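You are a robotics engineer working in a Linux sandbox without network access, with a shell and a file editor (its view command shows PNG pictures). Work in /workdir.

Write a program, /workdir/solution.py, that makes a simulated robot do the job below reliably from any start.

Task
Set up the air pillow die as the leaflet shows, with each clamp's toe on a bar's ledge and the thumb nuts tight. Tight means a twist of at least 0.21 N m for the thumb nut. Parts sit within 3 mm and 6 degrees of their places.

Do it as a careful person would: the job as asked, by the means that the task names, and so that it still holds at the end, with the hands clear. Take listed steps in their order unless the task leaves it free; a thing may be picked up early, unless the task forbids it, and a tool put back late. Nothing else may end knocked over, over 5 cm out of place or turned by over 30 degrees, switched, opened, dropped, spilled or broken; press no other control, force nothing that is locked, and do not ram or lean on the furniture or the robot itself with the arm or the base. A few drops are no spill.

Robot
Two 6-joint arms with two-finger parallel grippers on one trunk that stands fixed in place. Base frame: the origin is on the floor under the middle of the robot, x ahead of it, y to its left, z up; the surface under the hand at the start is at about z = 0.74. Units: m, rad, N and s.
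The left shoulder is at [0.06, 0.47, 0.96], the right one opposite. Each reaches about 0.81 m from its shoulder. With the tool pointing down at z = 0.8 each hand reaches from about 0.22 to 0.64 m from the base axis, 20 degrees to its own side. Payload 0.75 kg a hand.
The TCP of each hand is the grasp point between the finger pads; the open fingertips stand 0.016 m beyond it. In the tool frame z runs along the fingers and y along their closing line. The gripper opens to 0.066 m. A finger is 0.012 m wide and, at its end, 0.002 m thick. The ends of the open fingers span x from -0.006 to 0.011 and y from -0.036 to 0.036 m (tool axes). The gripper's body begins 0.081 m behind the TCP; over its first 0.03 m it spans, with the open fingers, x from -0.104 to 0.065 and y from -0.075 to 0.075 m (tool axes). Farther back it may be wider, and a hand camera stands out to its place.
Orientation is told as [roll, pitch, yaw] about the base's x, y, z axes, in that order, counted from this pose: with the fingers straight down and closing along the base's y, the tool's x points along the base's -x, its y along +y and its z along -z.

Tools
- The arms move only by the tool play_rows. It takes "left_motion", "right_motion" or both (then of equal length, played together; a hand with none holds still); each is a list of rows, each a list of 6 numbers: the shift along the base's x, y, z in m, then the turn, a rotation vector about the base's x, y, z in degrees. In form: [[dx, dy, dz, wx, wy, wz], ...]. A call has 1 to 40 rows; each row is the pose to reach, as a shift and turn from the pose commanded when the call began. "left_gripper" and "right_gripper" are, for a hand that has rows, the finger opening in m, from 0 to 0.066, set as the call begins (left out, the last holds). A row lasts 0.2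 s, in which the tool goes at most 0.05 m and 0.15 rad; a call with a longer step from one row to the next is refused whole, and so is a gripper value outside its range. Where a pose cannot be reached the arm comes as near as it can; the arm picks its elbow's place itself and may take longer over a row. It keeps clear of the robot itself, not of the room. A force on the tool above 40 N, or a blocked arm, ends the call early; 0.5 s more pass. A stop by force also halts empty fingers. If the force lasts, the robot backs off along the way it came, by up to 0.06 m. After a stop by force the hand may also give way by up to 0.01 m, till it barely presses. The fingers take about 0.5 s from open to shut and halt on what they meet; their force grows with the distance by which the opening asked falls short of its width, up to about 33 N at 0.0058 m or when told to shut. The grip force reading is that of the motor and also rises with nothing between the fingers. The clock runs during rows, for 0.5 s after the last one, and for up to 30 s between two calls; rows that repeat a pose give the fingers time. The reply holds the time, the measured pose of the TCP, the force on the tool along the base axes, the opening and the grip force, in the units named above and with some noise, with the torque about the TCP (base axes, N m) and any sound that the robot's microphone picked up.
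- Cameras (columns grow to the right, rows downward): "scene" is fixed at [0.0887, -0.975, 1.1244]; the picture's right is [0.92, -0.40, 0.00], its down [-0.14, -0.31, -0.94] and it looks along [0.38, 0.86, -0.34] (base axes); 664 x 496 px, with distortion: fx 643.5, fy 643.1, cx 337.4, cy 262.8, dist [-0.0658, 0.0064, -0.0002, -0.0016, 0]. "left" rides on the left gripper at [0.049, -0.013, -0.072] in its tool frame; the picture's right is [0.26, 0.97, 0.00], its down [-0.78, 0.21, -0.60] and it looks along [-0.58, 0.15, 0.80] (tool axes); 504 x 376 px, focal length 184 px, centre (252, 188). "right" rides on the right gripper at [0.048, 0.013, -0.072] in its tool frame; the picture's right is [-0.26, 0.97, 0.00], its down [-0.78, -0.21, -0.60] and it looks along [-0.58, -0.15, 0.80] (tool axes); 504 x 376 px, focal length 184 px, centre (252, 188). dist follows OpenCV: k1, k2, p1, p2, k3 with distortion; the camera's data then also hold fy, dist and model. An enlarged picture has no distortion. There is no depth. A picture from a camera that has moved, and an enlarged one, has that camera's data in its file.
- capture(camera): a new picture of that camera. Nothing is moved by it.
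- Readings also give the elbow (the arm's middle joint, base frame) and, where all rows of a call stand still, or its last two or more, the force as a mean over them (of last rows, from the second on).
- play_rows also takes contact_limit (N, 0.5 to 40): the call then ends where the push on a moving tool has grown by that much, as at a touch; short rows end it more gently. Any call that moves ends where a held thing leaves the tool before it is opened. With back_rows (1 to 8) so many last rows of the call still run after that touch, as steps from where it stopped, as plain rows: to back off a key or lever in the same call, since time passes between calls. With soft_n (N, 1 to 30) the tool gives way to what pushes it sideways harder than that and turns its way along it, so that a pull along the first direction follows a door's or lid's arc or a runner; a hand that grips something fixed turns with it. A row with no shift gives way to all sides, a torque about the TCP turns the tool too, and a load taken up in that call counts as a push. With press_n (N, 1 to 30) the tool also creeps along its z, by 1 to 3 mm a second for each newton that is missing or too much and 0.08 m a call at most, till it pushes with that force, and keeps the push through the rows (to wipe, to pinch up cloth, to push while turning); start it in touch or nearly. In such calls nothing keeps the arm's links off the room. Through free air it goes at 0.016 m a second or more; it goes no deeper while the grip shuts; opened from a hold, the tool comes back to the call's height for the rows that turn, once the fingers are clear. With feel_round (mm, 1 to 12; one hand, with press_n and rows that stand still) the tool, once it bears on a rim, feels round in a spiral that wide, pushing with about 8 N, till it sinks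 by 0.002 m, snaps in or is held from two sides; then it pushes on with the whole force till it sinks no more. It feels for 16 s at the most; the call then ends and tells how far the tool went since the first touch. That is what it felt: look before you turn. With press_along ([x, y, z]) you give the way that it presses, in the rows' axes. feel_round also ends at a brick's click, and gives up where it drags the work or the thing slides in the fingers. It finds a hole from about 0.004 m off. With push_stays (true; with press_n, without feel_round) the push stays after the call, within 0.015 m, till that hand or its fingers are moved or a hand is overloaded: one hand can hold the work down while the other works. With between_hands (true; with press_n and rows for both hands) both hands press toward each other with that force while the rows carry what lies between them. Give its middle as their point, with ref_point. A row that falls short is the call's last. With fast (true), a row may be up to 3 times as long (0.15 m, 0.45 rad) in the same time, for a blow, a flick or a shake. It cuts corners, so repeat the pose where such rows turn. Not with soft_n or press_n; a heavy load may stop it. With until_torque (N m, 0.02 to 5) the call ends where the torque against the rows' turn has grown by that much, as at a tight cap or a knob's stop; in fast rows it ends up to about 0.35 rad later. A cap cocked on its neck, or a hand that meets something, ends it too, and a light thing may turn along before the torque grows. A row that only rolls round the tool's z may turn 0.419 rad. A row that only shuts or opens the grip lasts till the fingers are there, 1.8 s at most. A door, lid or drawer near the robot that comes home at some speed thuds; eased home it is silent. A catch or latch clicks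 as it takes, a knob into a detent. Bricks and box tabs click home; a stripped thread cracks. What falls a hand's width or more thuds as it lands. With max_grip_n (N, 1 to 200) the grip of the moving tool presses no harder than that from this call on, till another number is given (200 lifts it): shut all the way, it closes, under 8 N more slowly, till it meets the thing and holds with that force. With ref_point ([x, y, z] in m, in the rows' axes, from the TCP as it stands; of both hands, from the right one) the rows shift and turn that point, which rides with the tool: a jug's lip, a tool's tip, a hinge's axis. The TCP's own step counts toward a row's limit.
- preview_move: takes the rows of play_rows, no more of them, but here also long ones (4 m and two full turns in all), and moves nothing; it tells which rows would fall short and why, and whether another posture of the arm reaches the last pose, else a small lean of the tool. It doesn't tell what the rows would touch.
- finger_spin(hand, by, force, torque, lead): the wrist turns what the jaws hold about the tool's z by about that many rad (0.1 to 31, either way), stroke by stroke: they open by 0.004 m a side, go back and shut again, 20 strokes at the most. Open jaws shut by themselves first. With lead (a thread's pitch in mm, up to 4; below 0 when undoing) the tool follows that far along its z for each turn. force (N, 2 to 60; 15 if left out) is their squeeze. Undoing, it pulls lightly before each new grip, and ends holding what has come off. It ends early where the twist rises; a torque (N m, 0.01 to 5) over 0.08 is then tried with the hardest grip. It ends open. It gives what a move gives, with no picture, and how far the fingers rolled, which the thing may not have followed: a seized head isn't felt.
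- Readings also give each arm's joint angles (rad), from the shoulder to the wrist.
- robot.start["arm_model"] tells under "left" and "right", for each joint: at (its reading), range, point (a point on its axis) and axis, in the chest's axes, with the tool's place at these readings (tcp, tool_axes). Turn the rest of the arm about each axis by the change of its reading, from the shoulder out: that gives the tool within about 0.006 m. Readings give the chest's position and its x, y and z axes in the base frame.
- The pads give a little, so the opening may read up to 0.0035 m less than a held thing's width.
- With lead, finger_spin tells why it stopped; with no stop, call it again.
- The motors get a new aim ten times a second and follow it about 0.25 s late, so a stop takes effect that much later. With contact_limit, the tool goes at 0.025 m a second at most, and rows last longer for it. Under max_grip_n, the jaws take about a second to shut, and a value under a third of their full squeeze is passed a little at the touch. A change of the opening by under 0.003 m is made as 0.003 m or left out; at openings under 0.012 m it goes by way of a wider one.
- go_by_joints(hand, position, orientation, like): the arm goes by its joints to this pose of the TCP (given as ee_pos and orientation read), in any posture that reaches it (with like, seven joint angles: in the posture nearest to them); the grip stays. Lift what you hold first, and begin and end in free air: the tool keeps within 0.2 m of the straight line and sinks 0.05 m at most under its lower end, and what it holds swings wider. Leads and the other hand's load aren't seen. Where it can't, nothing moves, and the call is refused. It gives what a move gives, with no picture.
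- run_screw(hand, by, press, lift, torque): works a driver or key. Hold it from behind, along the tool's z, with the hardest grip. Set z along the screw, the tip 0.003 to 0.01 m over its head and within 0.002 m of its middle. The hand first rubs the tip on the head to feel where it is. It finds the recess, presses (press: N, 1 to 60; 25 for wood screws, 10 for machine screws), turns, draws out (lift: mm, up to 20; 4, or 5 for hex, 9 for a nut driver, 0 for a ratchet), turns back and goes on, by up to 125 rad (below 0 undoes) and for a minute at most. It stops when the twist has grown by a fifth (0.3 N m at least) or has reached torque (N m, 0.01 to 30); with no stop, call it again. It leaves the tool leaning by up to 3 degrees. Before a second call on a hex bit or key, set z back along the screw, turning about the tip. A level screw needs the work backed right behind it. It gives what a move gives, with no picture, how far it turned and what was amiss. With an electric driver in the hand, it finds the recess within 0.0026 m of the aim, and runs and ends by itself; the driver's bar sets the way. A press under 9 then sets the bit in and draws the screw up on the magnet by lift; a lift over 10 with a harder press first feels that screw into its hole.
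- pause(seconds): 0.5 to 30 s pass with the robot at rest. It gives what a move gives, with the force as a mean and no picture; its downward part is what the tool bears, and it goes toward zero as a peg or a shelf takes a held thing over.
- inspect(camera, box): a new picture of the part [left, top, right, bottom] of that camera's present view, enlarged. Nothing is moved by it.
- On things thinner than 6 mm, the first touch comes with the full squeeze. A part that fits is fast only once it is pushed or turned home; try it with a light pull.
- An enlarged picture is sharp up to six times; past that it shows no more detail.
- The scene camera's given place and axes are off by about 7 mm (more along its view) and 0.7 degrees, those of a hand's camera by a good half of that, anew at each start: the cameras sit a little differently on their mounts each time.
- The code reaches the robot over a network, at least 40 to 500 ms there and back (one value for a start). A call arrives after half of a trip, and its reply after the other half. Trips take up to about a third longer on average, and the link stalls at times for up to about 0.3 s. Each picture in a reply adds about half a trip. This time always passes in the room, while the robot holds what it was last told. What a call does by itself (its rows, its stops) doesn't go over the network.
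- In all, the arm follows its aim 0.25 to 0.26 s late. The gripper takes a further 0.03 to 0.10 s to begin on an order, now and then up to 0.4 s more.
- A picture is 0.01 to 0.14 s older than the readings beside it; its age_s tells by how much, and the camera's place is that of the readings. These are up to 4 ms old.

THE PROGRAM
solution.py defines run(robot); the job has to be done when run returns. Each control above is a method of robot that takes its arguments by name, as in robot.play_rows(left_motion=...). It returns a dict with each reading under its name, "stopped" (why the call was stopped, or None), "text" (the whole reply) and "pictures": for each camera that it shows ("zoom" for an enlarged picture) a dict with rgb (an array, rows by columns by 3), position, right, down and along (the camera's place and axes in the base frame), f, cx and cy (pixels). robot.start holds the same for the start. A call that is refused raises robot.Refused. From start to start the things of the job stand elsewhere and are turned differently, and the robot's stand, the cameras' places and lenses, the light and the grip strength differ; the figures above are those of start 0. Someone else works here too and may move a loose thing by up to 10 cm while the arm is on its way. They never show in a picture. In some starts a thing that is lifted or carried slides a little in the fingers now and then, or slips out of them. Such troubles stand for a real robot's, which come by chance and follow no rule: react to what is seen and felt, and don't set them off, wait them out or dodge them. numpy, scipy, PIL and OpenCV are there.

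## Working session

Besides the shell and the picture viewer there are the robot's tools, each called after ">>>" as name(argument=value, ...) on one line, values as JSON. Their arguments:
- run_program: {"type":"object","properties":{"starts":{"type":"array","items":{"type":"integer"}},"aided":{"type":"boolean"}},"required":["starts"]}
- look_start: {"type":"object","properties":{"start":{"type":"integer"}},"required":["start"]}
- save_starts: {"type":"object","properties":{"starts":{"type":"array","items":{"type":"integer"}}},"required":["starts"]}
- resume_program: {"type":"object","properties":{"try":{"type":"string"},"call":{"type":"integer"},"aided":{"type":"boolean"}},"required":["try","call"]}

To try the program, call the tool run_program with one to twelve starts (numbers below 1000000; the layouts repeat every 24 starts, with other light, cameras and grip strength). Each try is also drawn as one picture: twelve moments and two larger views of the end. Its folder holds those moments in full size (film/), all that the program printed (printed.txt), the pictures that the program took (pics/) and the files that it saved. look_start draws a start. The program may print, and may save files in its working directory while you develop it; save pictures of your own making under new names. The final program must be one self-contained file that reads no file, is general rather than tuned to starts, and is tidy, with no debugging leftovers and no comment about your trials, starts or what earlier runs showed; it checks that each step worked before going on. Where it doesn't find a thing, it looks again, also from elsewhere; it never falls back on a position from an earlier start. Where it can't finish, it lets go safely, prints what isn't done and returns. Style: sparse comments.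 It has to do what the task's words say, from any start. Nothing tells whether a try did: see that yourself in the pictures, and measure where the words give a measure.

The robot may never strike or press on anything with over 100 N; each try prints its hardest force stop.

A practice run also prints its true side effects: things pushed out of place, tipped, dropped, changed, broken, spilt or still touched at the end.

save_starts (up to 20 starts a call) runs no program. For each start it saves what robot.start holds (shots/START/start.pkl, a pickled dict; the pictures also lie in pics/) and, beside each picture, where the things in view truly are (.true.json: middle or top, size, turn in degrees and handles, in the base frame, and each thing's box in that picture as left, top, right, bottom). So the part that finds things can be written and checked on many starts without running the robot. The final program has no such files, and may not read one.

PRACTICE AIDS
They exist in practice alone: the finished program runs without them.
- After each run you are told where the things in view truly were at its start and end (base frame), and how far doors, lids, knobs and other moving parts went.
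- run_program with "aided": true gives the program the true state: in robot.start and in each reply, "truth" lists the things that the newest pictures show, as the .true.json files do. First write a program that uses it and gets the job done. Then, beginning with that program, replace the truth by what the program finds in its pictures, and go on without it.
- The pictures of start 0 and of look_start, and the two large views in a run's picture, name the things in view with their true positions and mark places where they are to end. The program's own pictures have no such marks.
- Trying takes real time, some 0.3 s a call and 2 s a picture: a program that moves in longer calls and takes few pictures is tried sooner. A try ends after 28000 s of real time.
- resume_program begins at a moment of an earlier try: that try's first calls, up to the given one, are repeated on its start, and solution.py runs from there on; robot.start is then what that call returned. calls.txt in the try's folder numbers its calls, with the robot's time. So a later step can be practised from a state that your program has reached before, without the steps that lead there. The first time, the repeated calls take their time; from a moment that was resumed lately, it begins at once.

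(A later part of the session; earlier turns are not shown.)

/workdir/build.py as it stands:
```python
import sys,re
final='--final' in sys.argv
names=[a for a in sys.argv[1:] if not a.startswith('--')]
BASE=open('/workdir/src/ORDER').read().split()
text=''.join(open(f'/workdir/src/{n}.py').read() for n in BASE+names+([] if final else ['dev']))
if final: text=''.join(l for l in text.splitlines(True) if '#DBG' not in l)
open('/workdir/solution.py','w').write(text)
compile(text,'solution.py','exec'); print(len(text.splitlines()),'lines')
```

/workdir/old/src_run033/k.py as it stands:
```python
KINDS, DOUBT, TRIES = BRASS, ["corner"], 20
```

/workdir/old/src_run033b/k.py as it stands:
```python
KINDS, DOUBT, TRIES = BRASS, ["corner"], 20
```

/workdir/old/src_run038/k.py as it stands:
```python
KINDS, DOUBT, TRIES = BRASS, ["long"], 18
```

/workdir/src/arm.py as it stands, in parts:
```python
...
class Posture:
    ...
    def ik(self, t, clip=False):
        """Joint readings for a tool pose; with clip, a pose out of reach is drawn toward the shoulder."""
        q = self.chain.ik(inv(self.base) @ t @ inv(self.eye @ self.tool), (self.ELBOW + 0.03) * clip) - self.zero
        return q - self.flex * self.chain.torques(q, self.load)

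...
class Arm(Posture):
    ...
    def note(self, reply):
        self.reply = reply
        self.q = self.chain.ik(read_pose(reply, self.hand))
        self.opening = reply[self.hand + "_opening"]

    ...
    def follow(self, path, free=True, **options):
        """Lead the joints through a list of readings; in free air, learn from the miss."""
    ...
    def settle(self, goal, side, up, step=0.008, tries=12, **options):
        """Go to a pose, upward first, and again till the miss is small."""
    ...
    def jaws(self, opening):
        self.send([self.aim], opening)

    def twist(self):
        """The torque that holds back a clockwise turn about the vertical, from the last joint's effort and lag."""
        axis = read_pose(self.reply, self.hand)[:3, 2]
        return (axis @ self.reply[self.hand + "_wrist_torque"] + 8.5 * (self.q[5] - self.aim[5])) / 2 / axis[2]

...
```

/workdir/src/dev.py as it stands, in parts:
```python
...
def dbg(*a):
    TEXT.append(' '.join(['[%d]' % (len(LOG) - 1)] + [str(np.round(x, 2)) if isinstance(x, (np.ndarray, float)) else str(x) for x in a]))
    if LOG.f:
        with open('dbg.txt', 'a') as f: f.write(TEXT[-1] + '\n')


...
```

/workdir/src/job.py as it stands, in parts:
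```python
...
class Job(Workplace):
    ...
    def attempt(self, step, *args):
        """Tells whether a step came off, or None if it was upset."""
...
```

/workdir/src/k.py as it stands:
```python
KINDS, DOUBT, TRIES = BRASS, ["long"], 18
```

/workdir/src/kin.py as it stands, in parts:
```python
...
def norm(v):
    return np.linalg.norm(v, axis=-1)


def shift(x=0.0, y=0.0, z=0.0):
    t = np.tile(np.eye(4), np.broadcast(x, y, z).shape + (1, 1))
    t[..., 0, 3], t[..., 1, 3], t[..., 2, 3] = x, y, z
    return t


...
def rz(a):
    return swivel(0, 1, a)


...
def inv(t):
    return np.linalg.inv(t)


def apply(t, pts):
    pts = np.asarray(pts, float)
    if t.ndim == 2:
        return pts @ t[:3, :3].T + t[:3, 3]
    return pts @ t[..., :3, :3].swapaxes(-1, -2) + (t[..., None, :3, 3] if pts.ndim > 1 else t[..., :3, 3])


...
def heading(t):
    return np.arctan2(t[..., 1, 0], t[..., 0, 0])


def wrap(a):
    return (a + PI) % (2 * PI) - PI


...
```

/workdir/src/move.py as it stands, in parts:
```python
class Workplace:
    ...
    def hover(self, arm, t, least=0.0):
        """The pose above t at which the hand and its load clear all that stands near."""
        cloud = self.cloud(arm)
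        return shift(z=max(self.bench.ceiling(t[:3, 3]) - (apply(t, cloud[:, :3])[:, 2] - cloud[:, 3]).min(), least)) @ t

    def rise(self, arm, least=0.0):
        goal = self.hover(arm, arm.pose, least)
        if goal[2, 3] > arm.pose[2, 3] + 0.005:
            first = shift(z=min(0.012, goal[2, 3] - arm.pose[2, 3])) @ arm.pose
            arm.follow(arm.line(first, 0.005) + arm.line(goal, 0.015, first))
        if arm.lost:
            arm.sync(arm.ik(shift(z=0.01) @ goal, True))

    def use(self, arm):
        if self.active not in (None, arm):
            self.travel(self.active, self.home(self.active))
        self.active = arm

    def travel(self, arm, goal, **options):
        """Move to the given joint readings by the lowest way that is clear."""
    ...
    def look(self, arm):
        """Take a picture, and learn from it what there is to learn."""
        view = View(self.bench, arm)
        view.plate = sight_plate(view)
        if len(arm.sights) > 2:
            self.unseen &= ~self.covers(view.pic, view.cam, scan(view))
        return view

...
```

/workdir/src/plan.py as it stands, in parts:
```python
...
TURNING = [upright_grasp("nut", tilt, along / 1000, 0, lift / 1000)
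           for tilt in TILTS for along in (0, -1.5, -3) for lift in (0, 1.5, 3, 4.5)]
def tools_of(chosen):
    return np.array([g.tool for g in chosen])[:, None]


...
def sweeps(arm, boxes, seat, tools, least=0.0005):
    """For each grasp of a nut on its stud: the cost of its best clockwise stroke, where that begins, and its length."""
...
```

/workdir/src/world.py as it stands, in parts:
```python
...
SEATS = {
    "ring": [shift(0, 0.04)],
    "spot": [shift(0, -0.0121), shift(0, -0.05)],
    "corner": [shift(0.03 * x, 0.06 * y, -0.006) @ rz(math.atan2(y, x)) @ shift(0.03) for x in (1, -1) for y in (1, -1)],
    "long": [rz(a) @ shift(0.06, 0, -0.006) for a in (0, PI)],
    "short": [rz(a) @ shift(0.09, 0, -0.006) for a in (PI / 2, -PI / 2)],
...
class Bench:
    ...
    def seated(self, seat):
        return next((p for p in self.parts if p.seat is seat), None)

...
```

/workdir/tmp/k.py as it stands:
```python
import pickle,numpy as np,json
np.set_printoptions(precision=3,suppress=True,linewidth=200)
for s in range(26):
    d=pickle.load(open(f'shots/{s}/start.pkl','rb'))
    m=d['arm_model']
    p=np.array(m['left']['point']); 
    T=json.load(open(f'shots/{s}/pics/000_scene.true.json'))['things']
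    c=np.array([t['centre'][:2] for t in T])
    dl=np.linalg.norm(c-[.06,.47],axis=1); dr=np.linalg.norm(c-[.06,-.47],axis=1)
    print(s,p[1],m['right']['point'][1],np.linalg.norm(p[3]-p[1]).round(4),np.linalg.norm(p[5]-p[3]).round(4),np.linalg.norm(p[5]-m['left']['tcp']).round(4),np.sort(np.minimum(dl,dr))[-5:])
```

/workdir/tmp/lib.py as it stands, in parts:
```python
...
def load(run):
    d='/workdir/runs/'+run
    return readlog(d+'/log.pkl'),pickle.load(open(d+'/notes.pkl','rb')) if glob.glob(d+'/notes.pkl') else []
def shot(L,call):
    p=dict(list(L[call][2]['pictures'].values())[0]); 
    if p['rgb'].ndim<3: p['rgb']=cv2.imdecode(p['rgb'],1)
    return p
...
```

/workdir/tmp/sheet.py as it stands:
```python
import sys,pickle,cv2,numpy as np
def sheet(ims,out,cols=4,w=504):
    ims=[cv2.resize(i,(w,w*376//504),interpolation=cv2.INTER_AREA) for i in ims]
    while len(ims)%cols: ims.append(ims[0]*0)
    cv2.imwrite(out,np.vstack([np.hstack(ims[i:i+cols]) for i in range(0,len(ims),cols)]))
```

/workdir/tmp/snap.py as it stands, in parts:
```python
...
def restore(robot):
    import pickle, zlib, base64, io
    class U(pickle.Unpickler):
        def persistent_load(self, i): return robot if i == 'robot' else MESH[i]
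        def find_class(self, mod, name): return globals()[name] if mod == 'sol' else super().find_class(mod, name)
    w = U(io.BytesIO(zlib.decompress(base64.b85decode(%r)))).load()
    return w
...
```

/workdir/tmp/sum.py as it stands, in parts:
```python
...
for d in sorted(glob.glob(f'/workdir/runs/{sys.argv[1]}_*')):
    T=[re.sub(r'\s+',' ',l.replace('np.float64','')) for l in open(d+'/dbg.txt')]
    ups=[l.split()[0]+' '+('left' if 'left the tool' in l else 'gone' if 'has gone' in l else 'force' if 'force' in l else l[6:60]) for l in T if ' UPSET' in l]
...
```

View /workdir/runs/038_start161/film.png

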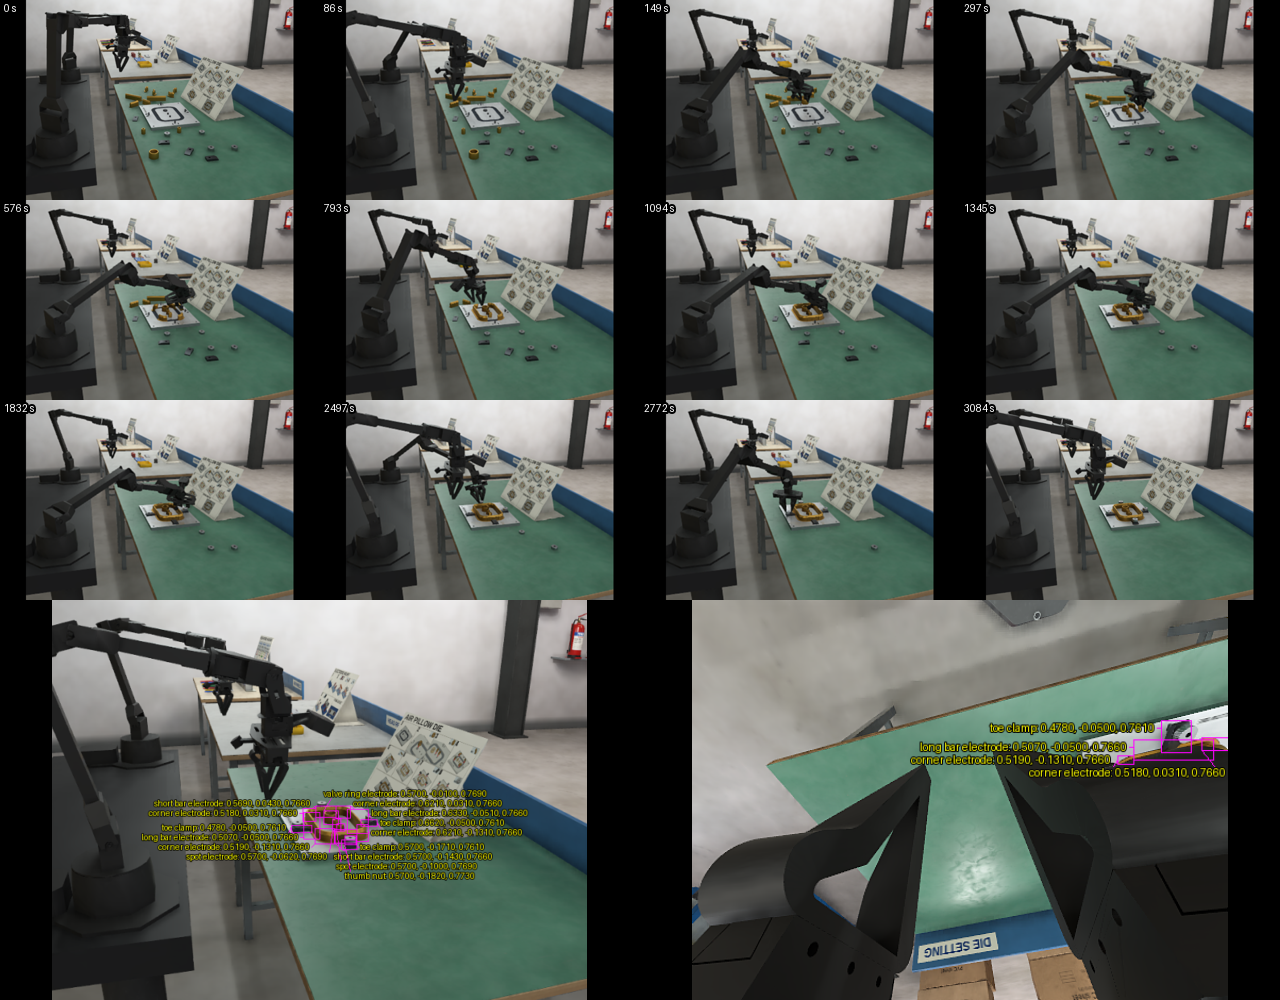

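```bash
cd /workdir && awk -F'[][]' '$2>=1330 && $2<=1600' runs/038_start161/dbg.txt | grep -v "settle\|haul\|identify" | sed 's/np.float64//g; s/  */ /g' | cut -c1-135
```

```text
[1332] height 0.8 272 0.45 [-0.12 -0.47 0.55 -2.12 3.13 -0.03]
[1333] grip 26.3 0.13 3.14 [-0.38 -1.01 -0.87 -4.09 -3.87 1.61]
[1334] step 0.23 0.5 -0.01 26.4 [-0.6 -0.65 -1.22 5.15 6.75 -4.61]
[1335] step 0.1 0.48 -0.2 26.4 [-0.52 -0.68 -1.13 1.59 3.51 -6.98]
[1336] step 0.1 0.46 0.01 26.3 [-0.43 -0.49 -1.11 2.86 4.34 -2.12]
[1337] step 0.1 0.44 0.04 26.3 [-0.4 -0.08 -1.05 -1.86 8.52 -4.25]
[1342] grip 26.3 -0.02 3.67 [ 0.22 -0.14 -0.6 -0.74 -3.89 -3.13]
[1343] step 0.1 0.42 0.05 26.3 [ 0.08 0.02 -0.6 0.63 3.64 0.19]
[1344] step 0.1 0.4 0.05 26.4 [-0.23 -0.25 -0.18 6.64 -0.2 -1.91]
[1345] step 0.1 0.38 -0.05 26.3 [-0. -0.28 -0.69 4.84 -0.83 -3.59]
[1346] step 0.1 0.36 0.01 26.3 [-0.01 -0.22 -0.42 5.38 3.38 -2.23]
[1347] step 0.1 0.34 -0.15 26.3 [-0.49 -0.41 0.19 1.99 5.99 -7.72]
[1348] step 0.02 0.34 0.14 26.3 [-0.12 -0.26 0.03 0.59 5.6 1.76]
[1359] height 0.77 270 0.34 [-0.46 -0.18 0.23 -1.26 3.26 -0.05]
[1360] grip 26.3 0.25 4.19 [-0.24 -0.6 -0.77 0.14 -4.04 4.52]
[1361] step 0.1 0.21 0.0 26.3 [-0.41 -0.7 -0.21 1.64 6.37 -3.98]
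[1362] step 0.1 0.19 -0.22 26.3 [ -0.69 -0.56 -0.47 5.19 4.78 -11.52]
[1363] step 0.1 0.17 -0.13 26.4 [ 0.05 -0.23 -0.81 2.21 7.42 -8.21]
[1364] step 0.1 0.15 -0.06 26.4 [ 0.22 -0.08 -0.89 1.39 4.2 -7.64]
[1365] step 0.1 0.13 -0.14 26.4 [-0.15 -0.27 -0.46 4.47 -1.03 -3.77]
[1366] step 0.02 0.12 -0.12 26.3 [-0.15 -0.23 -0.5 4.87 -4.43 -3.38]
[1371] grip 26.3 0.05 4.71 [ 0.59 0.14 1.53 0.62 -3.35 3.93]
[1372] step 0.1 0.1 -0.19 26.3 [ 0.51 0.23 1.54 -2.37 4.12 -3.61]
[1373] step 0.1 0.08 -0.13 26.3 [ 0.52 0.13 1.04 6.26 0.38 -9.66]
[1374] step 0.1 0.06 -0.21 26.3 [ 0.39 0.15 0.94 10.74 1.96 -7.75]
[1375] step 0.1 0.04 -0.02 26.3 [ 1.06 0.41 0.76 6.21 1.91 -5.87]
[1376] step 0.1 0.02 0.01 26.3 [ 1.15 0.4 1.12 6.31 2.17 -6.53]
[1377] step 0.02 0.02 0.09 26.3 [ 0.66 0.34 1.36 1.64 2.34 -5.07]
[1389] height 0.77 277 0.02 [-0.02 -0.39 0.13 -1.41 2.2 -0.04]
[1390] grip 26.3 0.15 5.24 [ 0.53 0.27 1.15 0.16 -6.42 0.45]
[1391] step 0.1 0.11 0.04 26.4 [-0.2 -0.34 1.68 5.85 -2.05 -3.9 ]
[1392] step 0.1 0.09 -0.02 26.3 [ 0.28 -0.32 1.36 7.68 -2.67 -6.91]
[1393] step 0.1 0.07 -0.23 26.3 [ 0.12 -0.15 1.17 7.24 -2.44 -8.31]
[1394] step 0.1 0.05 -0.1 26.4 [ 0.43 -0.08 1.38 7.64 0.12 -3.72]
[1395] step 0.1 0.03 -0.0 26.4 [ 0.67 0.33 0.94 2.86 -5.07 0.57]
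[1396] step 0.02 0.03 0.09 26.4 [ 0.51 0.4 1.18 0.33 0.47 -0.64]
[1401] grip 26.3 -0.05 5.76 [ 0.54 0.36 2.69 -0.57 -1.32 2.03]
[1402] step 0.1 0.01 0.11 26.4 [ 0.36 -0.12 2.27 0.68 -6.05 0.85]
[1403] step 0.1 0.0 -0.01 26.4 [ 0.97 -0.02 4.56 4.18 -8.45 -1.26]
[1404] UPSET stopped in row 2 (right hand): the held thing left the tool; the commanded pose is now the measured one
[1407] TURN right 10.2 49.0 24.49 50.0 30.0 0.64 1917.4
[1410] height 0.77 244 0.13 [ 0.85 0.5 2.72 -0.89 0.48 0.05]
[1413] grip 26.3 -0.12 0.0 [ 0.19 0.22 0.29 1.67 0.28 -2.29]
[1414] UPSET stopped in row 5 (right hand): the held thing left the tool; the commanded pose is now the measured one
[1417] TURN right 10.19 49.0 24.49 50.0 30.0 0.64 1929.2
[1420] height 0.78 249 2.72 [-0.24 -0.46 -0.1 -2.62 3.72 0.03]
[1423] grip 26.4 0.04 0.0 [ 0.2 0.24 1.11 -0.69 -1.26 0.67]
[1424] step 0.1 0.0 0.13 26.4 [ 0.17 -0.15 0.93 0.2 -2.7 3.39]
[1425] step 0.1 0.0 0.18 26.7 [-0.07 -0.57 0.94 -5.56 -4.49 9.3 ]
[1426] step 0.1 0.0 0.18 27.0 [ 0.79 0.23 1.26 3.27 -1.29 3.86]
[1427] step 0.1 0.0 -0.03 26.9 [-0.24 -0.25 1.58 10.25 3.53 -3.15]
[1428] step 0.1 0.0 -0.19 26.3 [ 1.01 0.34 4.14 10.19 0.53 -8.98]
[1429] step 0.02 0.0 0.0 26.3 [ 1.38 0.53 3.98 4.01 -4.41 -3.58]
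[1436] grip 26.4 -0.02 0.52 [-0.04 0.01 0.74 1.7 -1.66 0.79]
[1437] step 0.1 0.0 0.13 26.4 [ 0.18 -0.57 0.81 -1.28 -4.07 2.97]
[1438] step 0.1 0.0 0.24 26.4 [-1.22 -1.04 0.82 -4.69 -4.83 7.43]
[1439] step 0.1 0.0 0.02 26.9 [ 0.19 -0.04 1.4 1.32 -2.13 0.26]
[1440] step 0.1 0.0 -0.11 26.8 [ 0.72 0.35 1.8 8.1 0.73 -7.68]
[1441] step 0.1 0.0 -0.09 26.4 [ 0.21 0.03 1.47 8.52 2.99 -7.96]
[1442] step 0.02 0.0 -0.16 26.4 [ 0.57 0.21 1.17 7.12 -0.91 -9.57]
[1451] height 0.71 269 0.0 [-0.05 -0.16 -0.11 -1.52 1.63 -0.03]
[1452] grip 26.4 0.14 1.05 [-0.16 -0.34 0.29 1.66 0.94 3.28]
[1453] step 0.1 0.0 0.09 26.3 [-1.02 -1.16 0.41 0.66 2.4 -1.33]
[1454] step 0.1 0.0 0.11 26.5 [ -1.26 -1.46 0.24 -11.78 -6.51 6.96]
[1455] step 0.1 0.0 0.01 26.8 [-0.47 -0.37 1.29 -1.37 2.17 -0.36]
[1456] UPSET stopped in row 3 (right hand): the held thing left the tool; the commanded pose is now the measured one
[1459] TURN right 10.11 48.0 24.6 50.0 30.0 0.63 1980.2
[1462] height 0.74 243 0.0 [-0.26 -0.34 -0.04 -4.72 3.23 -0.04]
[1466] grip 26.3 -0.07 0.0 [ 0.71 0.96 2.56 0.98 -3.05 2.84]
[1467] step 0.1 0.0 -0.08 26.3 [ 1.59 1.18 2.38 1.04 -0.79 2.61]
[1468] step 0.1 0.0 0.12 26.5 [ 1.07 0.12 1.57 -1.11 -8.58 4.59]
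[1469] UPSET stopped in row 3 (right hand): the held thing left the tool; the commanded pose is now the measured one
[1472] TURN right 10.11 48.0 24.6 50.0 30.0 0.63 1996.1
[1475] height 0.75 238 0.0 [ 0.02 -0.19 0.74 -3.93 2.33 -0.03]
[1486] grip 26.3 0.14 0.0 [-0.99 -1.3 -1.82 -1.11 1.14 -1.95]
[1487] UPSET stopped in row 6 (right hand): the held thing left the tool; the commanded pose is now the measured one
[1490] TURN right 10.1 48.0 24.6 50.0 30.0 0.63 2018.4
[1493] height 0.74 240 0.74 [-0.22 -0.46 -0.35 -3.5 5. -0.02]
[1497] grip 26.3 0.15 0.0 [-0.52 -0.84 -1.93 1.28 3.67 -0.89]
[1498] step 0.1 0.0 0.16 26.3 [-1.26 -1.72 -1.61 -4.36 6.29 3.34]
[1499] step 0.1 0.0 0.22 26.7 [ -1.03 -1.02 -1.49 -10.15 1.62 9.61]
[1500] step 0.1 0.0 0.15 26.9 [ 0.26 0.01 -0.57 1.56 -0.25 2.05]
[1504] height 0.73 245 0.0 [-0.26 -0.18 -0.05 -4.33 3.57 -0.03]
[1504] MOVE nut ('right', False, (3.5), 18, 0.027, 6) [ 72.26 -391.37 -8.81] [ 0. 132. 10.] 2035.2
[1507] seen 0.91 179 0.8 [-0.39 0.31 -0.2 0.13 1.09 0. ]
[1511] seen 0.88 220 0.73 [ 0.18 0.22 0.18 0.94 3.01 -0.07]
[1520] closed 26.9 27.0
[1522] inhand 0.87 0.87 184 [ 0.82 -0.01 1.05 -2. -0.81 -3.04] [ 0.74 -0.01 1.12 -2.54 0.02 -6.43] 26.9
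[1522] PUT False 3.16 (array([-172., 32., -16.]), array([0., 0., 1.]))
[1525] inhand 0.86 0.87 183 [-0.09 0.03 0.07 1.19 1.97 -1.22] [-0.11 0.02 0.09 0.34 2. -6.67] 26.9
[1529] MOVE nut ('left', True, (1.7), 25, 0.027, -108) [-172. 32. -9.] [ 0. 132. 10.] 2071.4
[1533] seen 0.82 183 0.76 [-1.77 0.8 -0.09 3.03 0.02 -0. ]
[1535] seen 0.78 232 0.71 [ 0.23 0.09 0.34 2.17 -0.86 0.02]
[1538] closed 26.7 27.0
[1540] inhand 0.82 0.8 183 [ 0.63 -0.05 0.45 0.67 -6.77 -3.09] [ 0.59 -0.06 0.48 0.11 -6.6 -5.14] 26.7
[1540] PUT True 1.07 [ 0. -0. 5.2 0. 0. -1500.98]
[1543] inhand 0.89 0.89 184 [ 0.04 -0.05 -0.02 -2.84 -1.45 2.92] [ 0.05 -0.04 -0.03 -2.69 -1.51 6.31] 26.7
[1544] UPSET stopped in row 6 (left hand): the force on the tool passed its limit at 40 N (the readings are from after the stop); the c
[1554] placed 0.82 0.85 166 [-0.45 0.07 5.11 5.61 15.13 -0.03] [ -0.56 -0.39 5.16 -28.73 23.26 -0.01] 0.27
[1554] TURN left 2.64 31.0 21.18 274.0 92.0 0.93 2105.2
[1557] height 0.83 216 5.11 [ 0.18 0.08 5.63 4.01 -0.11 0.01]
[1564] grip 26.5 -0.07 0.0 [-0.55 0.01 -1.78 -0.3 4.81 -0.77]
[1565] UPSET stopped in row 11 (left hand): the force on the tool passed its limit at 40 N (the readings are from after the stop); the 
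[1568] TURN left 2.64 31.0 21.18 274.0 92.0 0.93 2126.2
[1571] height 0.82 215 5.63 [ 0.37 0.8 3.87 7.16 -0.45 -0.01]
[1573] grip 26.5 -0.06 0.0 [ 0.94 0.03 1.09 -0.22 3.71 2.45]
[1574] step 1.61 3.55 -0.07 26.5 [-0.09 -0.64 1.02 -3.73 -5.78 2.87]
[1582] grip 26.7 0.02 1.61 [-0.4 -0.24 -0.08 -1.32 -1.14 1.36]
[1583] step 1.61 3.23 -0.04 26.5 [-0.04 -0. 0.04 1.55 -3.31 -3.42]
[1588] height 0.78 234 3.23 [-0.3 0.44 4.76 4.5 -0.25 -0.02]
[1589] grip 26.7 -0.02 3.21 [ 0.68 -0.26 -0.8 -2.01 -2.95 -4.17]
[1590] step 1.61 4.44 0.02 26.5 [-0.26 -1.02 -0.38 -1.66 -5.79 -1.01]
[1599] grip 26.7 -0.03 4.82 [-0.3 -0.44 0.12 -0.29 -1.06 -3.04]
[1600] step 1.61 4.12 0.04 26.5 [-0.11 0.1 0.28 5.45 -3.7 -0.3 ]
```

```bash
cd /workdir && grep -l "truth" src/e*.py; grep -n "truth\|finger_spin" src/e*.py | cut -c1-200; head -c 700 shots/0/pics/000_scene.true.json; echo; grep -n "TURN\|MOVE nut" runs/038_start159/dbg.txt | sed 's/np.float64//g; s/  */ /g' | cut -c1-150; ls *.md *.txt notes* 2>/dev/null
```

```text
src/e7.py:75:                arm.note(robot.finger_spin(hand=arm.hand, by=12, force=15, torque=.3, lead=1.25)); state('spin', arm, m.target)
{"time_s": 0.0, "things": [{"name": "corner electrode", "centre": [0.307, 0.144, 0.756], "size": [0.042, 0.042, 0.032], "yaw": 130.0, "tilt": 0, "foot_top_z": [0.74, 0.772], "box": [198, 239, 213, 265]}, {"name": "corner electrode", "centre": [0.301, 0.034, 0.756], "size": [0.042, 0.042, 0.032], "yaw": 100.0, "tilt": 0, "foot_top_z": [0.74, 0.772], "box": [208, 259, 227, 280]}, {"name": "corner electrode", "centre": [0.631, -0.023, 0.756], "size": [0.042, 0.042, 0.032], "yaw": -91.0, "tilt": 0, "foot_top_z": [0.74, 0.772], "box": [399, 243, 416, 269]}, {"name": "corner electrode", "centre": [0.383, 0.334, 0.756], "size": [0.042, 0.042, 0.032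], "yaw": -70.0, "tilt": 0, "foot_top_z": [0.74, 0.
366:[672] MOVE nut ('right', True, (2.7), 36, 0.027, 72) [ 25.28 -502.61 -9.07] [102. 0. 10.] 1049.6
382:[706] TURN right 3.89 40.0 20.8 72.0 62.0 0.79 1099.4
449:[856] TURN right 4.87 40.0 20.8 72.0 62.0 0.79 1348.7
524:[963] MOVE nut ('right', False, (2.2), 10, 0.027, 48) [ -44.85 -225.67 -9.06] [ 0. 132. 10.] 1502.4
534:[984] MOVE nut ('left', True, (0.6), 0, 0.027, -120) [-172. 16. -9.] [ 0. 132. 10.] 1536.6
546:[1012] TURN left 1.02 0.0 19.2 22.0 250.0 1.18 1590.5
565:[1051] TURN left 1.01 0.0 19.2 22.0 246.0 1.18 1692.2
613:[1107] MOVE nut ('right', True, (0.9), 10, 0.027, 30) [ 85.45 -211.11 -8.93] [-102. 0. 10.] 1782.1
626:[1130] TURN right 1.2 0.0 20.7 30.0 292.0 1.0 1822.4
645:[1170] TURN right 1.15 0.0 19.2 40.0 312.0 1.0 1927.5
715:[1249] MOVE nut ('right', True, (1.0), 18, 0.027, 18) [ 161.33 -259.39 -9.03] [ -0. -132. 10.] 2045.5
728:[1274] TURN right 1.03 0.0 19.2 228.0 250.0 1.21 2088.9
747:[1306] TURN right 1.76 0.0 22.2 290.0 314.0 1.23 2180.7
```

```bash
cd /workdir && cat > src/e14.py <<'E'


def run(robot):
    job = restore(robot)
    for arm in job.arms: arm.note(robot.start)
    for p in job.bench.parts:
        if p.seat is not None:
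            p.seat = next(s for s in SEATS[p.kind] if np.allclose(s, p.seat))
    nut = job.bench.seated(SEATS["nut"][STUD])
    at = apply(inv(job.bench.base), nut.centre)

    def yaw(arm):
        t = [t for t in arm.reply.get("truth", {"things": []})["things"] if "nut" in t["name"] and norm(np.array(t["centre"])[:2] - at[:2]) < 0.03] if isinstance(arm.reply.get("truth"), dict) else [t for t in arm.reply.get("truth", []) if "nut" in t["name"] and norm(np.array(t["centre"])[:2] - at[:2]) < 0.03]
        return t and (t[0]["yaw"], t[0]["centre"][2])

    orbit = job.orbit
    def logged(arm, *a, **k):
        try:
            return orbit(arm, *a, **k)
        finally:
            dbg("    TRUE", yaw(arm))
    job.orbit = logged
    both = job.arms
    far, near = both[FAR], both[1 - FAR]
    for k in range(12):
        if nut.tight: break
        job.arms = [near] if not nut.low else [far]
        job.attempt(job.tighten, nut)
    job.arms = both
    dbg("FAR DONE", nut.tight, nut.felt)
    arm, seat, boxes = near, nut.seat, job.bench.boxes(nut)
    own = np.array([g.cost for g in TURNING]) * 3
    _, tool, begin, span = min(((cost + extra, g.tool, begin, span) for g, extra, cost, begin, span in zip(TURNING, own, *sweeps(arm, boxes, seat, tools_of(TURNING), -0.001))), key=lambda way: way[0])
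    job.use(arm)
    job.travel(arm, arm.ik(job.hover(arm, seat @ rz(begin) @ tool), True), opening=0.066)
    job.look(arm)
    begin -= 1.0
    for steps in ([-0.025] * 30, [0.025] * 12 + [0.1] * 6, [-0.03] * 45):
        arm.settle(seat @ shift(z=0.0003) @ rz(begin) @ tool, 0.001, 0.0012, opening=0.035)
        arm.shot()
        arm.jaws(0)
        angle = begin
        dbg("STROKE", math.degrees(math.acos(-tool[2, 2])), yaw(arm), arm.reply[arm.hand + "_finger_force"])
        for step in steps:
            arm.follow([arm.ik(seat @ rz(angle + step) @ tool)] , False)
            angle += step
            dbg("M", round(math.degrees(angle - begin), 1), round(math.degrees(wrap(heading(inv(seat) @ arm.pose @ inv(tool)) - begin)), 1), yaw(arm), arm.twist(), arm.opening * 1000)
        arm.jaws(0.035)
    job.rise(arm, 0.03)
E
echo 'STUD, FAR = 1, 1' > src/k.py; cd tmp; python snap.py 038_start159 1012 | tail -1 | cut -c1-500; cd ..; python build.py job state e14 k
```

```text
state at 1012 [('nut', False), ('nut', False), ('ring', True), ('spot', True), ('spot', True), ('corner', True), ('corner', True), ('corner', True), ('long', True), ('corner', True), ('long', True), ('short', True), ('short', True), ('clamp', True), ('clamp', True), ('clamp', True), ('clamp', True), ('nut', True), ('nut', True)] left
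2447 lines
```

>>> resume_program(try="038_start159", call=1012, aided=true)

```text
start 159: the program ran to its end; ended at 2038 s after 276 calls; force stops 0; side effects: none; picture: runs/039_start159/film.png
truly, at the start (base frame, m): corner electrode middle [0.699, 0.293, 0.756], turned 90.0 degrees; corner electrode middle [0.399, 0.206, 0.756], turned 173.0 degrees; corner electrode middle [0.623, 0.127, 0.756], turned -162.0 degrees; corner electrode middle [0.482, 0.462, 0.756], turned -160.0 degrees; long bar electrode middle [0.376, 0.313, 0.756], turned 89.0 degrees; toe clamp middle [0.634, -0.085, 0.745], turned -79.0 degrees; short bar electrode middle [0.295, 0.064, 0.756], turned 131.0 degrees; toe clamp middle [0.28, -0.269, 0.745], turned -179.0 degrees; long bar electrode middle [0.541, 0.302, 0.756], turned 127.0 degrees; toe clamp middle [0.281, -0.022, 0.745], turned -26.0 degrees; short bar electrode middle [0.621, 0.402, 0.756], turned -135.0 degrees; toe clamp middle [0.563, -0.311, 0.745], turned 33.0 degrees; valve ring electrode middle [0.395, -0.405, 0.753], turned -53.0 degrees; spot electrode middle [0.324, -0.187, 0.753], turned -71.0 degrees; spot electrode middle [0.617, -0.204, 0.753], turned -47.0 degrees; thumb nut middle [0.631, -0.26, 0.747], turned -5.0 degrees
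truly, at the end (base frame, m): corner electrode middle [0.418, -0.081, 0.766], turned 178.0 degrees; corner electrode middle [0.521, -0.081, 0.766], turned -90.0 degrees; corner electrode middle [0.418, 0.081, 0.766], turned 91.0 degrees; corner electrode middle [0.522, 0.081, 0.766], turned 0.0 degrees; long bar electrode middle [0.534, 0.001, 0.766], turned -90.0 degrees; toe clamp middle [0.47, -0.122, 0.761], turned 180.0 degrees; short bar electrode middle [0.47, 0.093, 0.766], turned 0.0 degrees; toe clamp middle [0.562, 0.0, 0.761], turned -90.0 degrees; long bar electrode middle [0.407, 0.0, 0.766], turned 90.0 degrees; toe clamp middle [0.469, 0.122, 0.761], turned 0.0 degrees; short bar electrode middle [0.47, -0.092, 0.766], turned 180.0 degrees; toe clamp middle [0.379, 0.0, 0.761], turned 90.0 degrees; valve ring electrode middle [0.47, 0.039, 0.769], turned -94.0 degrees; spot electrode middle [0.47, -0.05, 0.769], turned -24.0 degrees; thumb nut middle [0.631, -0.26, 0.747], turned -5.0 degrees; thumb nut middle [0.572, 0.0, 0.773], turned 113.0 degrees
calls 277 real 361 cpu 14 MB 150
```

```bash
cd /workdir && f=$(ls -d runs/039*)/dbg.txt; grep -v "settle\|haul\|identify" $f | sed 's/np.float64//g; s/  */ /g' | awk '/ step /{printf "%s s%s h%s tw%s op%s", $1,$3,$4,$5,$6; next} / TRUE /{t=$3 $4; print " T" t; next} / M /{printf "|%s %s %s tw%s %s", $3,$4,$5,$7,$8; next} {print "\n" substr($0,1,110)}' | grep -v '^$' | tail -150 | cut -c1-1800
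```

```text
[0] TURN left 1.02 0.0 19.2 22.0 250.0 1.18 1591.3
[4] height 0.85 197 4.27 [-0.32 0.17 4.16 0.45 -1.45 0. ]
[9] grip 26.6 -0.01 0.0 [-0.6 0.84 0.03 2.13 2.03 -0.38]
 T[]
[10] s4.36 h3.29 tw0.01 op26.5 T[]
[20] height 0.85 190 3.29 [-0.3 0.16 3.28 -1.33 -1.85 0.01]
[21] grip 27.0 -0.01 4.36 [-0.4 0.34 -0.96 -1.25 -0.33 -0.47]
 T[]
[22] s4.36 h2.41 tw0.06 op27.0 T[]
[27] height 0.85 198 2.41 [-0.3 0.16 2.56 -1.31 -0.05 -0.01]
[28] grip 26.8 -0.01 8.73 [-0.5 0.03 -1.06 0.3 1.3 -2.42]
 T[]
[29] s4.36 h1.69 tw0.04 op26.8 T[]
[33] height 0.83 197 1.69 [-0.56 0.27 1.98 -2.48 5.4 -0. ]
[34] grip 26.4 -0.02 13.09 [-0.3 0.04 0.55 -2.18 -0.69 -0.47]
 T[]
[35] s4.36 h1.11 tw0.02 op26.4
[39] height 0.69 203 1.11 [-0.31 -0.2 0.65 1.08 -1.98 -0.04]
[42] placed 0.6 0.61 167 [-0.1 0.27 -0.32 -1. 17.53 0.97] [-0.1 0.27 -0.28 -0.88 16. 0.99] 0.95
[42] TURN right 7.84 46.0 23.3 350.0 46.0 0.62 1591.3
[46] height 0.79 234 0.65 [-0.19 -0.19 1.4 -0.1 6.06 -0.01]
[52] grip 26.6 -0.0 0.0 [-0.04 -0.84 -0.34 -0.66 0.81 -1.98]
 T[]
[53] s0.8 h1.24 tw-0.17 op26.4 T[]
[59] grip 26.8 -0.03 0.8 [-0.13 -0.24 -0.49 -0.7 0.76 -4.03]
 T[]
[60] s0.8 h1.09 tw-0.28 op26.2 T[]
[67] grip 27.0 -0.01 1.61 [-0.24 -1.24 -1.02 -2.96 0.07 -1.42]
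 T[]
[68] s0.8 h0.93 tw-0.2 op27.0 T[]
[74] height 0.76 271 0.93 [-0.12 -0.18 0.47 0.25 3.31 0.01]
[75] grip 26.2 -0.01 2.41 [ 0.09 -0.36 1.78 -2.11 3.31 -1.97]
 T[]
[76] s0.1 h0.45 tw-0.02 op26.2 T[]
[77] s0.1 h0.43 tw0.0 op26.2 T[]
[78] s0.1 h0.41 tw0.01 op26.2 T[]
[79] s0.1 h0.39 tw-0.05 op26.2 T[]
[80] s0.1 h0.37 tw-0.16 op26.2 T[]
[81] s0.1 h0.35 tw-0.16 op26.2 T[]
[82] s0.1 h0.33 tw-0.05 op26.2 T[]
[83] s0.1 h0.31 tw-0.12 op26.2 T[]
[87] grip 26.9 0.11 3.21 [ 0.1 -0.88 -1.16 -7.69 -1.46 6.55]
 T[]
[88] s0.1 h0.29 tw0.03 op26.9 T[]
[89] s0.1 h0.27 tw-0.0 op26.9 T[]
[90] s0.1 h0.25 tw0.09 op26.9 T[]
[91] s0.1 h0.23 tw0.06 op26.9 T[]
[92] s0.1 h0.21 tw-0.16 op26.9 T[]
[93] s0.1 h0.19 tw-0.09 op26.9 T[]
[94] s0.1 h0.17 tw-0.18 op26.9 T[]
[95] s0.1 h0.15 tw-0.08 op26.9 T[]
[100] height 0.74 228 0.15 [-0.16 -0.07 0.01 0.67 4.13 0.02]
[101] grip 26.3 0.05 4.01 [-0.13 -0.94 -0.14 -2.4 2.01 -4.29]
 T[]
[102] s0.1 h0.0 tw0.08 op26.3 T[]
[103] s0.1 h0.0 tw0.25 op26.2 T[]
[104] s0.1 h0.0 tw0.17 op26.3 T[]
[105] s0.1 h0.0 tw0.23 op26.6 T[]
[106] s0.1 h0.0 tw0.1 op27.0 T[]
[107] s0.1 h0.0 tw0.02 op26.9 T[]
[108] s0.1 h0.0 tw0.03 op26.5 T[]
[109] s0.1 h0.0 tw0.1 op26.3 T[]
[115] grip 27.0 0.08 4.81 [ 0.06 -0.44 0.36 0.49 1.21 0.74]
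 T[]
[116] s0.1 h0.0 tw0.09 op26.8 T[]
[117] s0.1 h0.0 tw0.08 op26.3 T[]
[118] s0.1 h0.0 tw0.2 op26.2 T[]
[119] s0.1 h0.0 tw0.24 op26.6 T[]
[120] s0.1 h0.0 tw0.02 op26.9 T[]
[121] s0.1 h0.0 tw-0.06 op26.9 T[]
[122] s0.1 h0.0 tw-0.05 op26.4 T[]
[123] s0.1 h0.0 tw0.08 op26.3 T[]
[127] height 0.78 229 0.0 [-0.14 0.05 -0.09 0.33 2.24 0.02]
[128] grip 27.0 0.04 5.61 [-0.33 -2.16 -6.32 -7.9 8.04 -3.99]
 T[]
[129] s0.1 h0.0 tw0.12 op26.6 T[]
[130] s0.1 h0.0 tw0.09 op26.6 T[]
[131] s0.1 h0.0 tw-0.02 op26.4 T[]
[132] s0.1 h0.0 tw0.08 op26.3 T[]
[133] s0.1 h0.0 tw0.03 op26.3 T[]
[134] s0.1 h0.0 tw0.17 op26.4 T[]
[135] s0.1 h0.0 tw0.26 op26.6 T[]
[136] s0.1 h0.0 tw0.19 op26.0 T[]
[140] grip 26.4 -0.05 6.41 [-0.09 -0.39 -0.25 -7.95 1.43 3.33]
 T[]
[141] s0.1 h0.0 tw0.32 op26.6 T[]
[142] s0.1 h0.0 tw0.36 op27.0 T[]
[143] s0.1 h0.0 tw0.1 op26.6 T[]
[144] s0.1 h0.0 tw-0.14 op26.4 T[]
[145] s0.1 h0.0 tw0.15 op26.3 T[]
[146] s0.1 h0.0 tw0.09 op26.6 T[]
[147] s0.1 h0.0 tw0.13 op26.9 T[]
[148] s0.1 h0.0 tw-0.01 op26.9 T[]
[160] height 0.82 208 0.0 [-0.09 0.06 -0.04 -0.39 2.34 -0.01]
[161] grip 26.4 0.11 7.21 [-0.33 -1.55 -0.93 -4.49 1.95 -2.99]
 T[]
[162] s0.1 h0.0 tw0.23 op26.6
[166] height 0.77 238 0.0 [-0.2 0. 0.16 1.2 5.65 0. ]
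[166] FAR DONE True 0.53
[172] STROKE 0.0 [] 27.0
|-1.4 -0.4 [] tw26.4 |-2.9 -1.3 [] tw26.4 |-4.3 -2.3 [] tw26.4 |-5.7 -3.4 [] tw26.4 |-7.2 -4.9 [] tw26.4 |-8.6 -6.1 [] tw26.4 |-10.0 -7.4 [] tw26.5 |-11.5 -9.2 [] tw26.6 |-12.9 -10.8 [] tw26.8 |-14.3 -12.3 [] tw26.8 |-15.8 -13.6 [] tw26.9 |-17.2 -15.2 [] tw27.0 |-18.6 -17.0 [] tw27.0 |-20.1 -18.0 [] tw27.0 |-21.5 -19.9 [] tw27.0 |-22.9 -21.3 [] tw27.0 |-24.4 -22.9 [] tw26.9 |-25.8 -24.5 [] tw26.8 |-27.2 -26.1 [] tw26.6 |-28.6 -27.7 [] tw26.6 |-30.1 -29.3 [] tw26.5 |-31.5 -30.4 [] tw26.4 |-32.9 -31.6 [] tw26.4 |-34.4 -32.8 [] tw26.3 |-35.8 -33.9 [] tw26.2 |-37.2 -34.8 [] tw26.3 |-38.7 -36.0 [] tw26.3 |-40.1 -37.5 [] tw26.4 |-41.5 -38.7 [] tw26.4 |-43.0 -40.2 [] tw26.5 
[207] STROKE 0.0 [] 27.4
|1.4 0.4 [] tw26.5 |2.9 0.8 [] tw26.5 |4.3 2.1 [] tw26.6 |5.7 3.7 [] tw26.6 |7.2 5.2 [] tw26.8 |8.6 6.7 [] tw26.8 |10.0 8.3 [] tw26.9 |11.5 9.8 [] tw27.0 |12.9 11.5 [] tw27.0 |14.3 13.0 [] tw27.0 |15.8 14.5 [] tw27.0 |17.2 16.1 [] tw27.0 |22.9 22.1 [] tw26.6 |28.6 27.3 [] tw26.4 |34.4 31.8 [] tw26.4 |40.1 37.8 [] tw26.8 |45.8 44.4 [] tw27.0 |51.6 50.4 [] tw26.9 
[229] STROKE 0.0 [] 26.9
|-1.7 -0.3 [] tw26.4 |-3.4 -1.4 [] tw26.4 |-5.2 -2.6 [] tw26.4 |-6.9 -3.9 [] tw26.4 |-8.6 -5.5 [] tw26.5 |-10.3 -7.3 [] tw26.6 |-12.0 -9.6 [] tw26.8 |-13.8 -11.5 [] tw26.9 |-15.5 -13.2 [] tw26.9 |-17.2 -15.1 [] tw27.0 |-18.9 -17.2 [] tw27.0 |-20.6 -19.1 [] tw27.0 |-22.3 -20.9 [] tw26.9 |-24.1 -22.7 [] tw26.8 |-25.8 -24.5 [] tw26.6 |-27.5 -26.9 [] tw26.5 |-29.2 -28.4 [] tw26.4 |-30.9 -29.3 [] tw26.4 |-32.7 -30.8 [] tw26.3 |-34.4 -32.0 [] tw26.2 |-36.1 -33.3 [] tw26.3 |-37.8 -35.2 [] tw26.3 |-39.5 -36.7 [] tw26.4 |-41.3 -38.2 [] tw26.5 |-43.0 -40.0 [] tw26.6 |-44.7 -41.6 [] tw26.6 |-46.4 -43.5 [] tw26.8 |-48.1 -45.1 [] tw26.8 |-49.8 -47.0 [] tw26.9 |-51.6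 -50.1 [] tw26.5 |-53.3 -51.0 [] tw26.4 |-55.0 -52.5 [] tw26.3 |-56.7 -54.1 [] tw26.2 |-58.4 -55.6 [] tw26.2 |-60.2 -57.4 [] tw26.0 |-61.9 -59.1 [] tw26.0 |-63.6 -60.4 [] tw26.0 |-65.3 -61.9 [] tw26.0 |-67.0 -63.7 [] tw26.0 |-68.8 -67.2 [] tw25.2 |-70.5 -68.6 [] tw24.8 |-72.2 -70.3 [] tw24.4 |-73.9 -71.6 [] tw24.2 |-75.6 -73.7 [] tw23.8 |-77.3 -75.0 [] tw23.6 
```

```bash
cd /workdir; grep " M \|STROKE" runs/039_start159/dbg.txt | sed 's/np.float64//g; s/  */ /g' | awk '/STROKE/{print "\n" $0; next} {printf "|%s %s tw%s op%s", $3,$4,$6,$7}'; cd tmp; python - <<'E'
from lib import *
L,N=load('039_start159')
for i in (0,3,4,10,166,171,172,173):
    r=L[i][2]; t=r.get('truth'); print(i,L[i][0],type(t), t and [(x['name'][:9],x['centre']) for x in (t if isinstance(t,list) else t['things']) if 'nut' in x['name']], t and len(t))
E
```

```text
[172] STROKE 0.0 [] 27.0
|-1.4 -0.4 tw0.15 op26.4|-2.9 -1.3 tw0.21 op26.4|-4.3 -2.3 tw0.27 op26.4|-5.7 -3.4 tw0.33 op26.4|-7.2 -4.9 tw0.33 op26.4|-8.6 -6.1 tw0.36 op26.4|-10.0 -7.4 tw0.35 op26.5|-11.5 -9.2 tw0.31 op26.6|-12.9 -10.8 tw0.29 op26.8|-14.3 -12.3 tw0.28 op26.8|-15.8 -13.6 tw0.29 op26.9|-17.2 -15.2 tw0.24 op27.0|-18.6 -17.0 tw0.2 op27.0|-20.1 -18.0 tw0.28 op27.0|-21.5 -19.9 tw0.19 op27.0|-22.9 -21.3 tw0.17 op27.0|-24.4 -22.9 tw0.16 op26.9|-25.8 -24.5 tw0.14 op26.8|-27.2 -26.1 tw0.1 op26.6|-28.6 -27.7 tw0.11 op26.6|-30.1 -29.3 tw0.06 op26.5|-31.5 -30.4 tw0.13 op26.4|-32.9 -31.6 tw0.16 op26.4|-34.4 -32.8 tw0.19 op26.3|-35.8 -33.9 tw0.22 op26.2|-37.2 -34.8 tw0.31 op26.3|-38.7 -36.0 tw0.32 op26.3|-40.1 -37.5 tw0.34 op26.4|-41.5 -38.7 tw0.39 op26.4|-43.0 -40.2 tw0.39 op26.5
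[207] STROKE 0.0 [] 27.4
|1.4 0.4 tw-0.17 op26.5|2.9 0.8 tw-0.35 op26.5|4.3 2.1 tw-0.34 op26.6|5.7 3.7 tw-0.32 op26.6|7.2 5.2 tw-0.33 op26.8|8.6 6.7 tw-0.33 op26.8|10.0 8.3 tw-0.27 op26.9|11.5 9.8 tw-0.25 op27.0|12.9 11.5 tw-0.19 op27.0|14.3 13.0 tw-0.19 op27.0|15.8 14.5 tw-0.22 op27.0|17.2 16.1 tw-0.15 op27.0|22.9 22.1 tw-0.11 op26.6|28.6 27.3 tw-0.21 op26.4|34.4 31.8 tw-0.37 op26.4|40.1 37.8 tw-0.33 op26.8|45.8 44.4 tw-0.22 op27.0|51.6 50.4 tw-0.15 op26.9
[229] STROKE 0.0 [] 26.9
|-1.7 -0.3 tw0.22 op26.4|-3.4 -1.4 tw0.3 op26.4|-5.2 -2.6 tw0.36 op26.4|-6.9 -3.9 tw0.42 op26.4|-8.6 -5.5 tw0.44 op26.5|-10.3 -7.3 tw0.4 op26.6|-12.0 -9.6 tw0.31 op26.8|-13.8 -11.5 tw0.29 op26.9|-15.5 -13.2 tw0.31 op26.9|-17.2 -15.1 tw0.29 op27.0|-18.9 -17.2 tw0.22 op27.0|-20.6 -19.1 tw0.18 op27.0|-22.3 -20.9 tw0.18 op26.9|-24.1 -22.7 tw0.15 op26.8|-25.8 -24.5 tw0.13 op26.6|-27.5 -26.9 tw0.03 op26.5|-29.2 -28.4 tw0.08 op26.4|-30.9 -29.3 tw0.17 op26.4|-32.7 -30.8 tw0.24 op26.3|-34.4 -32.0 tw0.3 op26.2|-36.1 -33.3 tw0.36 op26.3|-37.8 -35.2 tw0.35 op26.3|-39.5 -36.7 tw0.37 op26.4|-41.3 -38.2 tw0.4 op26.5|-43.0 -40.0 tw0.42 op26.6|-44.7 -41.6 tw0.38 op26.6|-46.4 -43.5 tw0.38 op26.8|-48.1 -45.1 tw0.4 op26.8|-49.8 -47.0 tw0.37 op26.9|-51.6 -50.1 tw0.16 op26.5|-53.3 -51.0 tw0.29 op26.4|-55.0 -52.5 tw0.29 op26.3|-56.7 -54.1 tw0.33 op26.2|-58.4 -55.6 tw0.35 op26.2|-60.2 -57.4 tw0.34 op26.0|-61.9 -59.1 tw0.34 op26.0|-63.6 -60.4 tw0.4 op26.0|-65.3 -61.9 tw0.43 op26.0|-67.0 -63.7 tw0.4 op26.0|-68.8 -67.2 tw0.16 op25.2|-70.5 -68.6 tw0.22 op24.8|-72.2 -70.3 tw0.2 op24.4|-73.9 -71.6 tw0.28 op24.2|-75.6 -73.7 tw0.22 op23.8|-77.3 -75.0 tw0.26 op23.60 start <class 'list'> [('thumb nut', [0.631, -0.26, 0.747])] 16
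3 capture <class 'list'> [('thumb nut', [0.631, -0.26, 0.747])] 16
4 inspect <class 'list'> [('thumb nut', [0.631, -0.26, 0.747])] 16
10 play_rows <class 'list'> [('thumb nut', [0.631, -0.26, 0.747])] 16
166 inspect <class 'list'> [('thumb nut', [0.631, -0.26, 0.747])] 16
171 capture <class 'list'> [('thumb nut', [0.631, -0.26, 0.747])] 16
172 play_rows <class 'list'> [('thumb nut', [0.631, -0.26, 0.747])] 16
173 play_rows <class 'list'> [('thumb nut', [0.631, -0.26, 0.747])] 16
```

```bash
cd /workdir && cat > src/e14.py <<'E'


def run(robot):
    job = restore(robot)
    for arm in job.arms: arm.note(robot.start)
    for p in job.bench.parts:
        if p.seat is not None:
            p.seat = next(s for s in SEATS[p.kind] if np.allclose(s, p.seat))
    nut = job.bench.seated(SEATS["nut"][STUD])
    both, every = job.arms, list(TURNING)
    far, near = both[FAR], both[1 - FAR]
    for felt in (0.45, 0.3, 0.0):
        nut.tight, nut.felt = False, felt
        for k in range(12):
            if nut.tight: break
            job.arms = [near] if not nut.low else [far]
            TURNING[:] = [g for g in every if abs(g.tool[2, 2] + math.cos(math.radians(49))) < 0.001] if nut.low else every
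            job.attempt(job.tighten, nut)
        job.arms, TURNING[:] = both, every
        dbg("FAR DONE", nut.tight, nut.felt)
        arm, seat, boxes = near, nut.seat, job.bench.boxes(nut)
        own = np.array([g.cost for g in TURNING]) * 3
        _, tool, begin, span = min(((cost + extra, g.tool, begin, span) for g, extra, cost, begin, span in zip(TURNING, own, *sweeps(arm, boxes, seat, tools_of(TURNING), -0.001))), key=lambda way: way[0])
        job.use(arm)
        job.travel(arm, arm.ik(job.hover(arm, seat @ rz(begin) @ tool), True), opening=0.066)
        job.look(arm)
        begin -= 1.8
        arm.settle(seat @ shift(z=0.0003) @ rz(begin) @ tool, 0.001, 0.0012, opening=0.035)
        arm.jaws(0)
        angle = begin
        dbg("STROKE", math.degrees(math.acos(-tool[2, 2])), arm.reply[arm.hand + "_finger_force"])
        for step in [0.02] * 36:
            arm.follow([arm.ik(seat @ rz(angle + step) @ tool)] , False)
            angle += step
            dbg("M", round(math.degrees(angle - begin), 1), round(math.degrees(wrap(heading(inv(seat) @ arm.pose @ inv(tool)) - begin)), 1), arm.twist(), arm.opening * 1000)
        arm.jaws(0.035)
        job.rise(arm, 0.03)
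E
python build.py job state e14 k
```

```text
2435 lines
```

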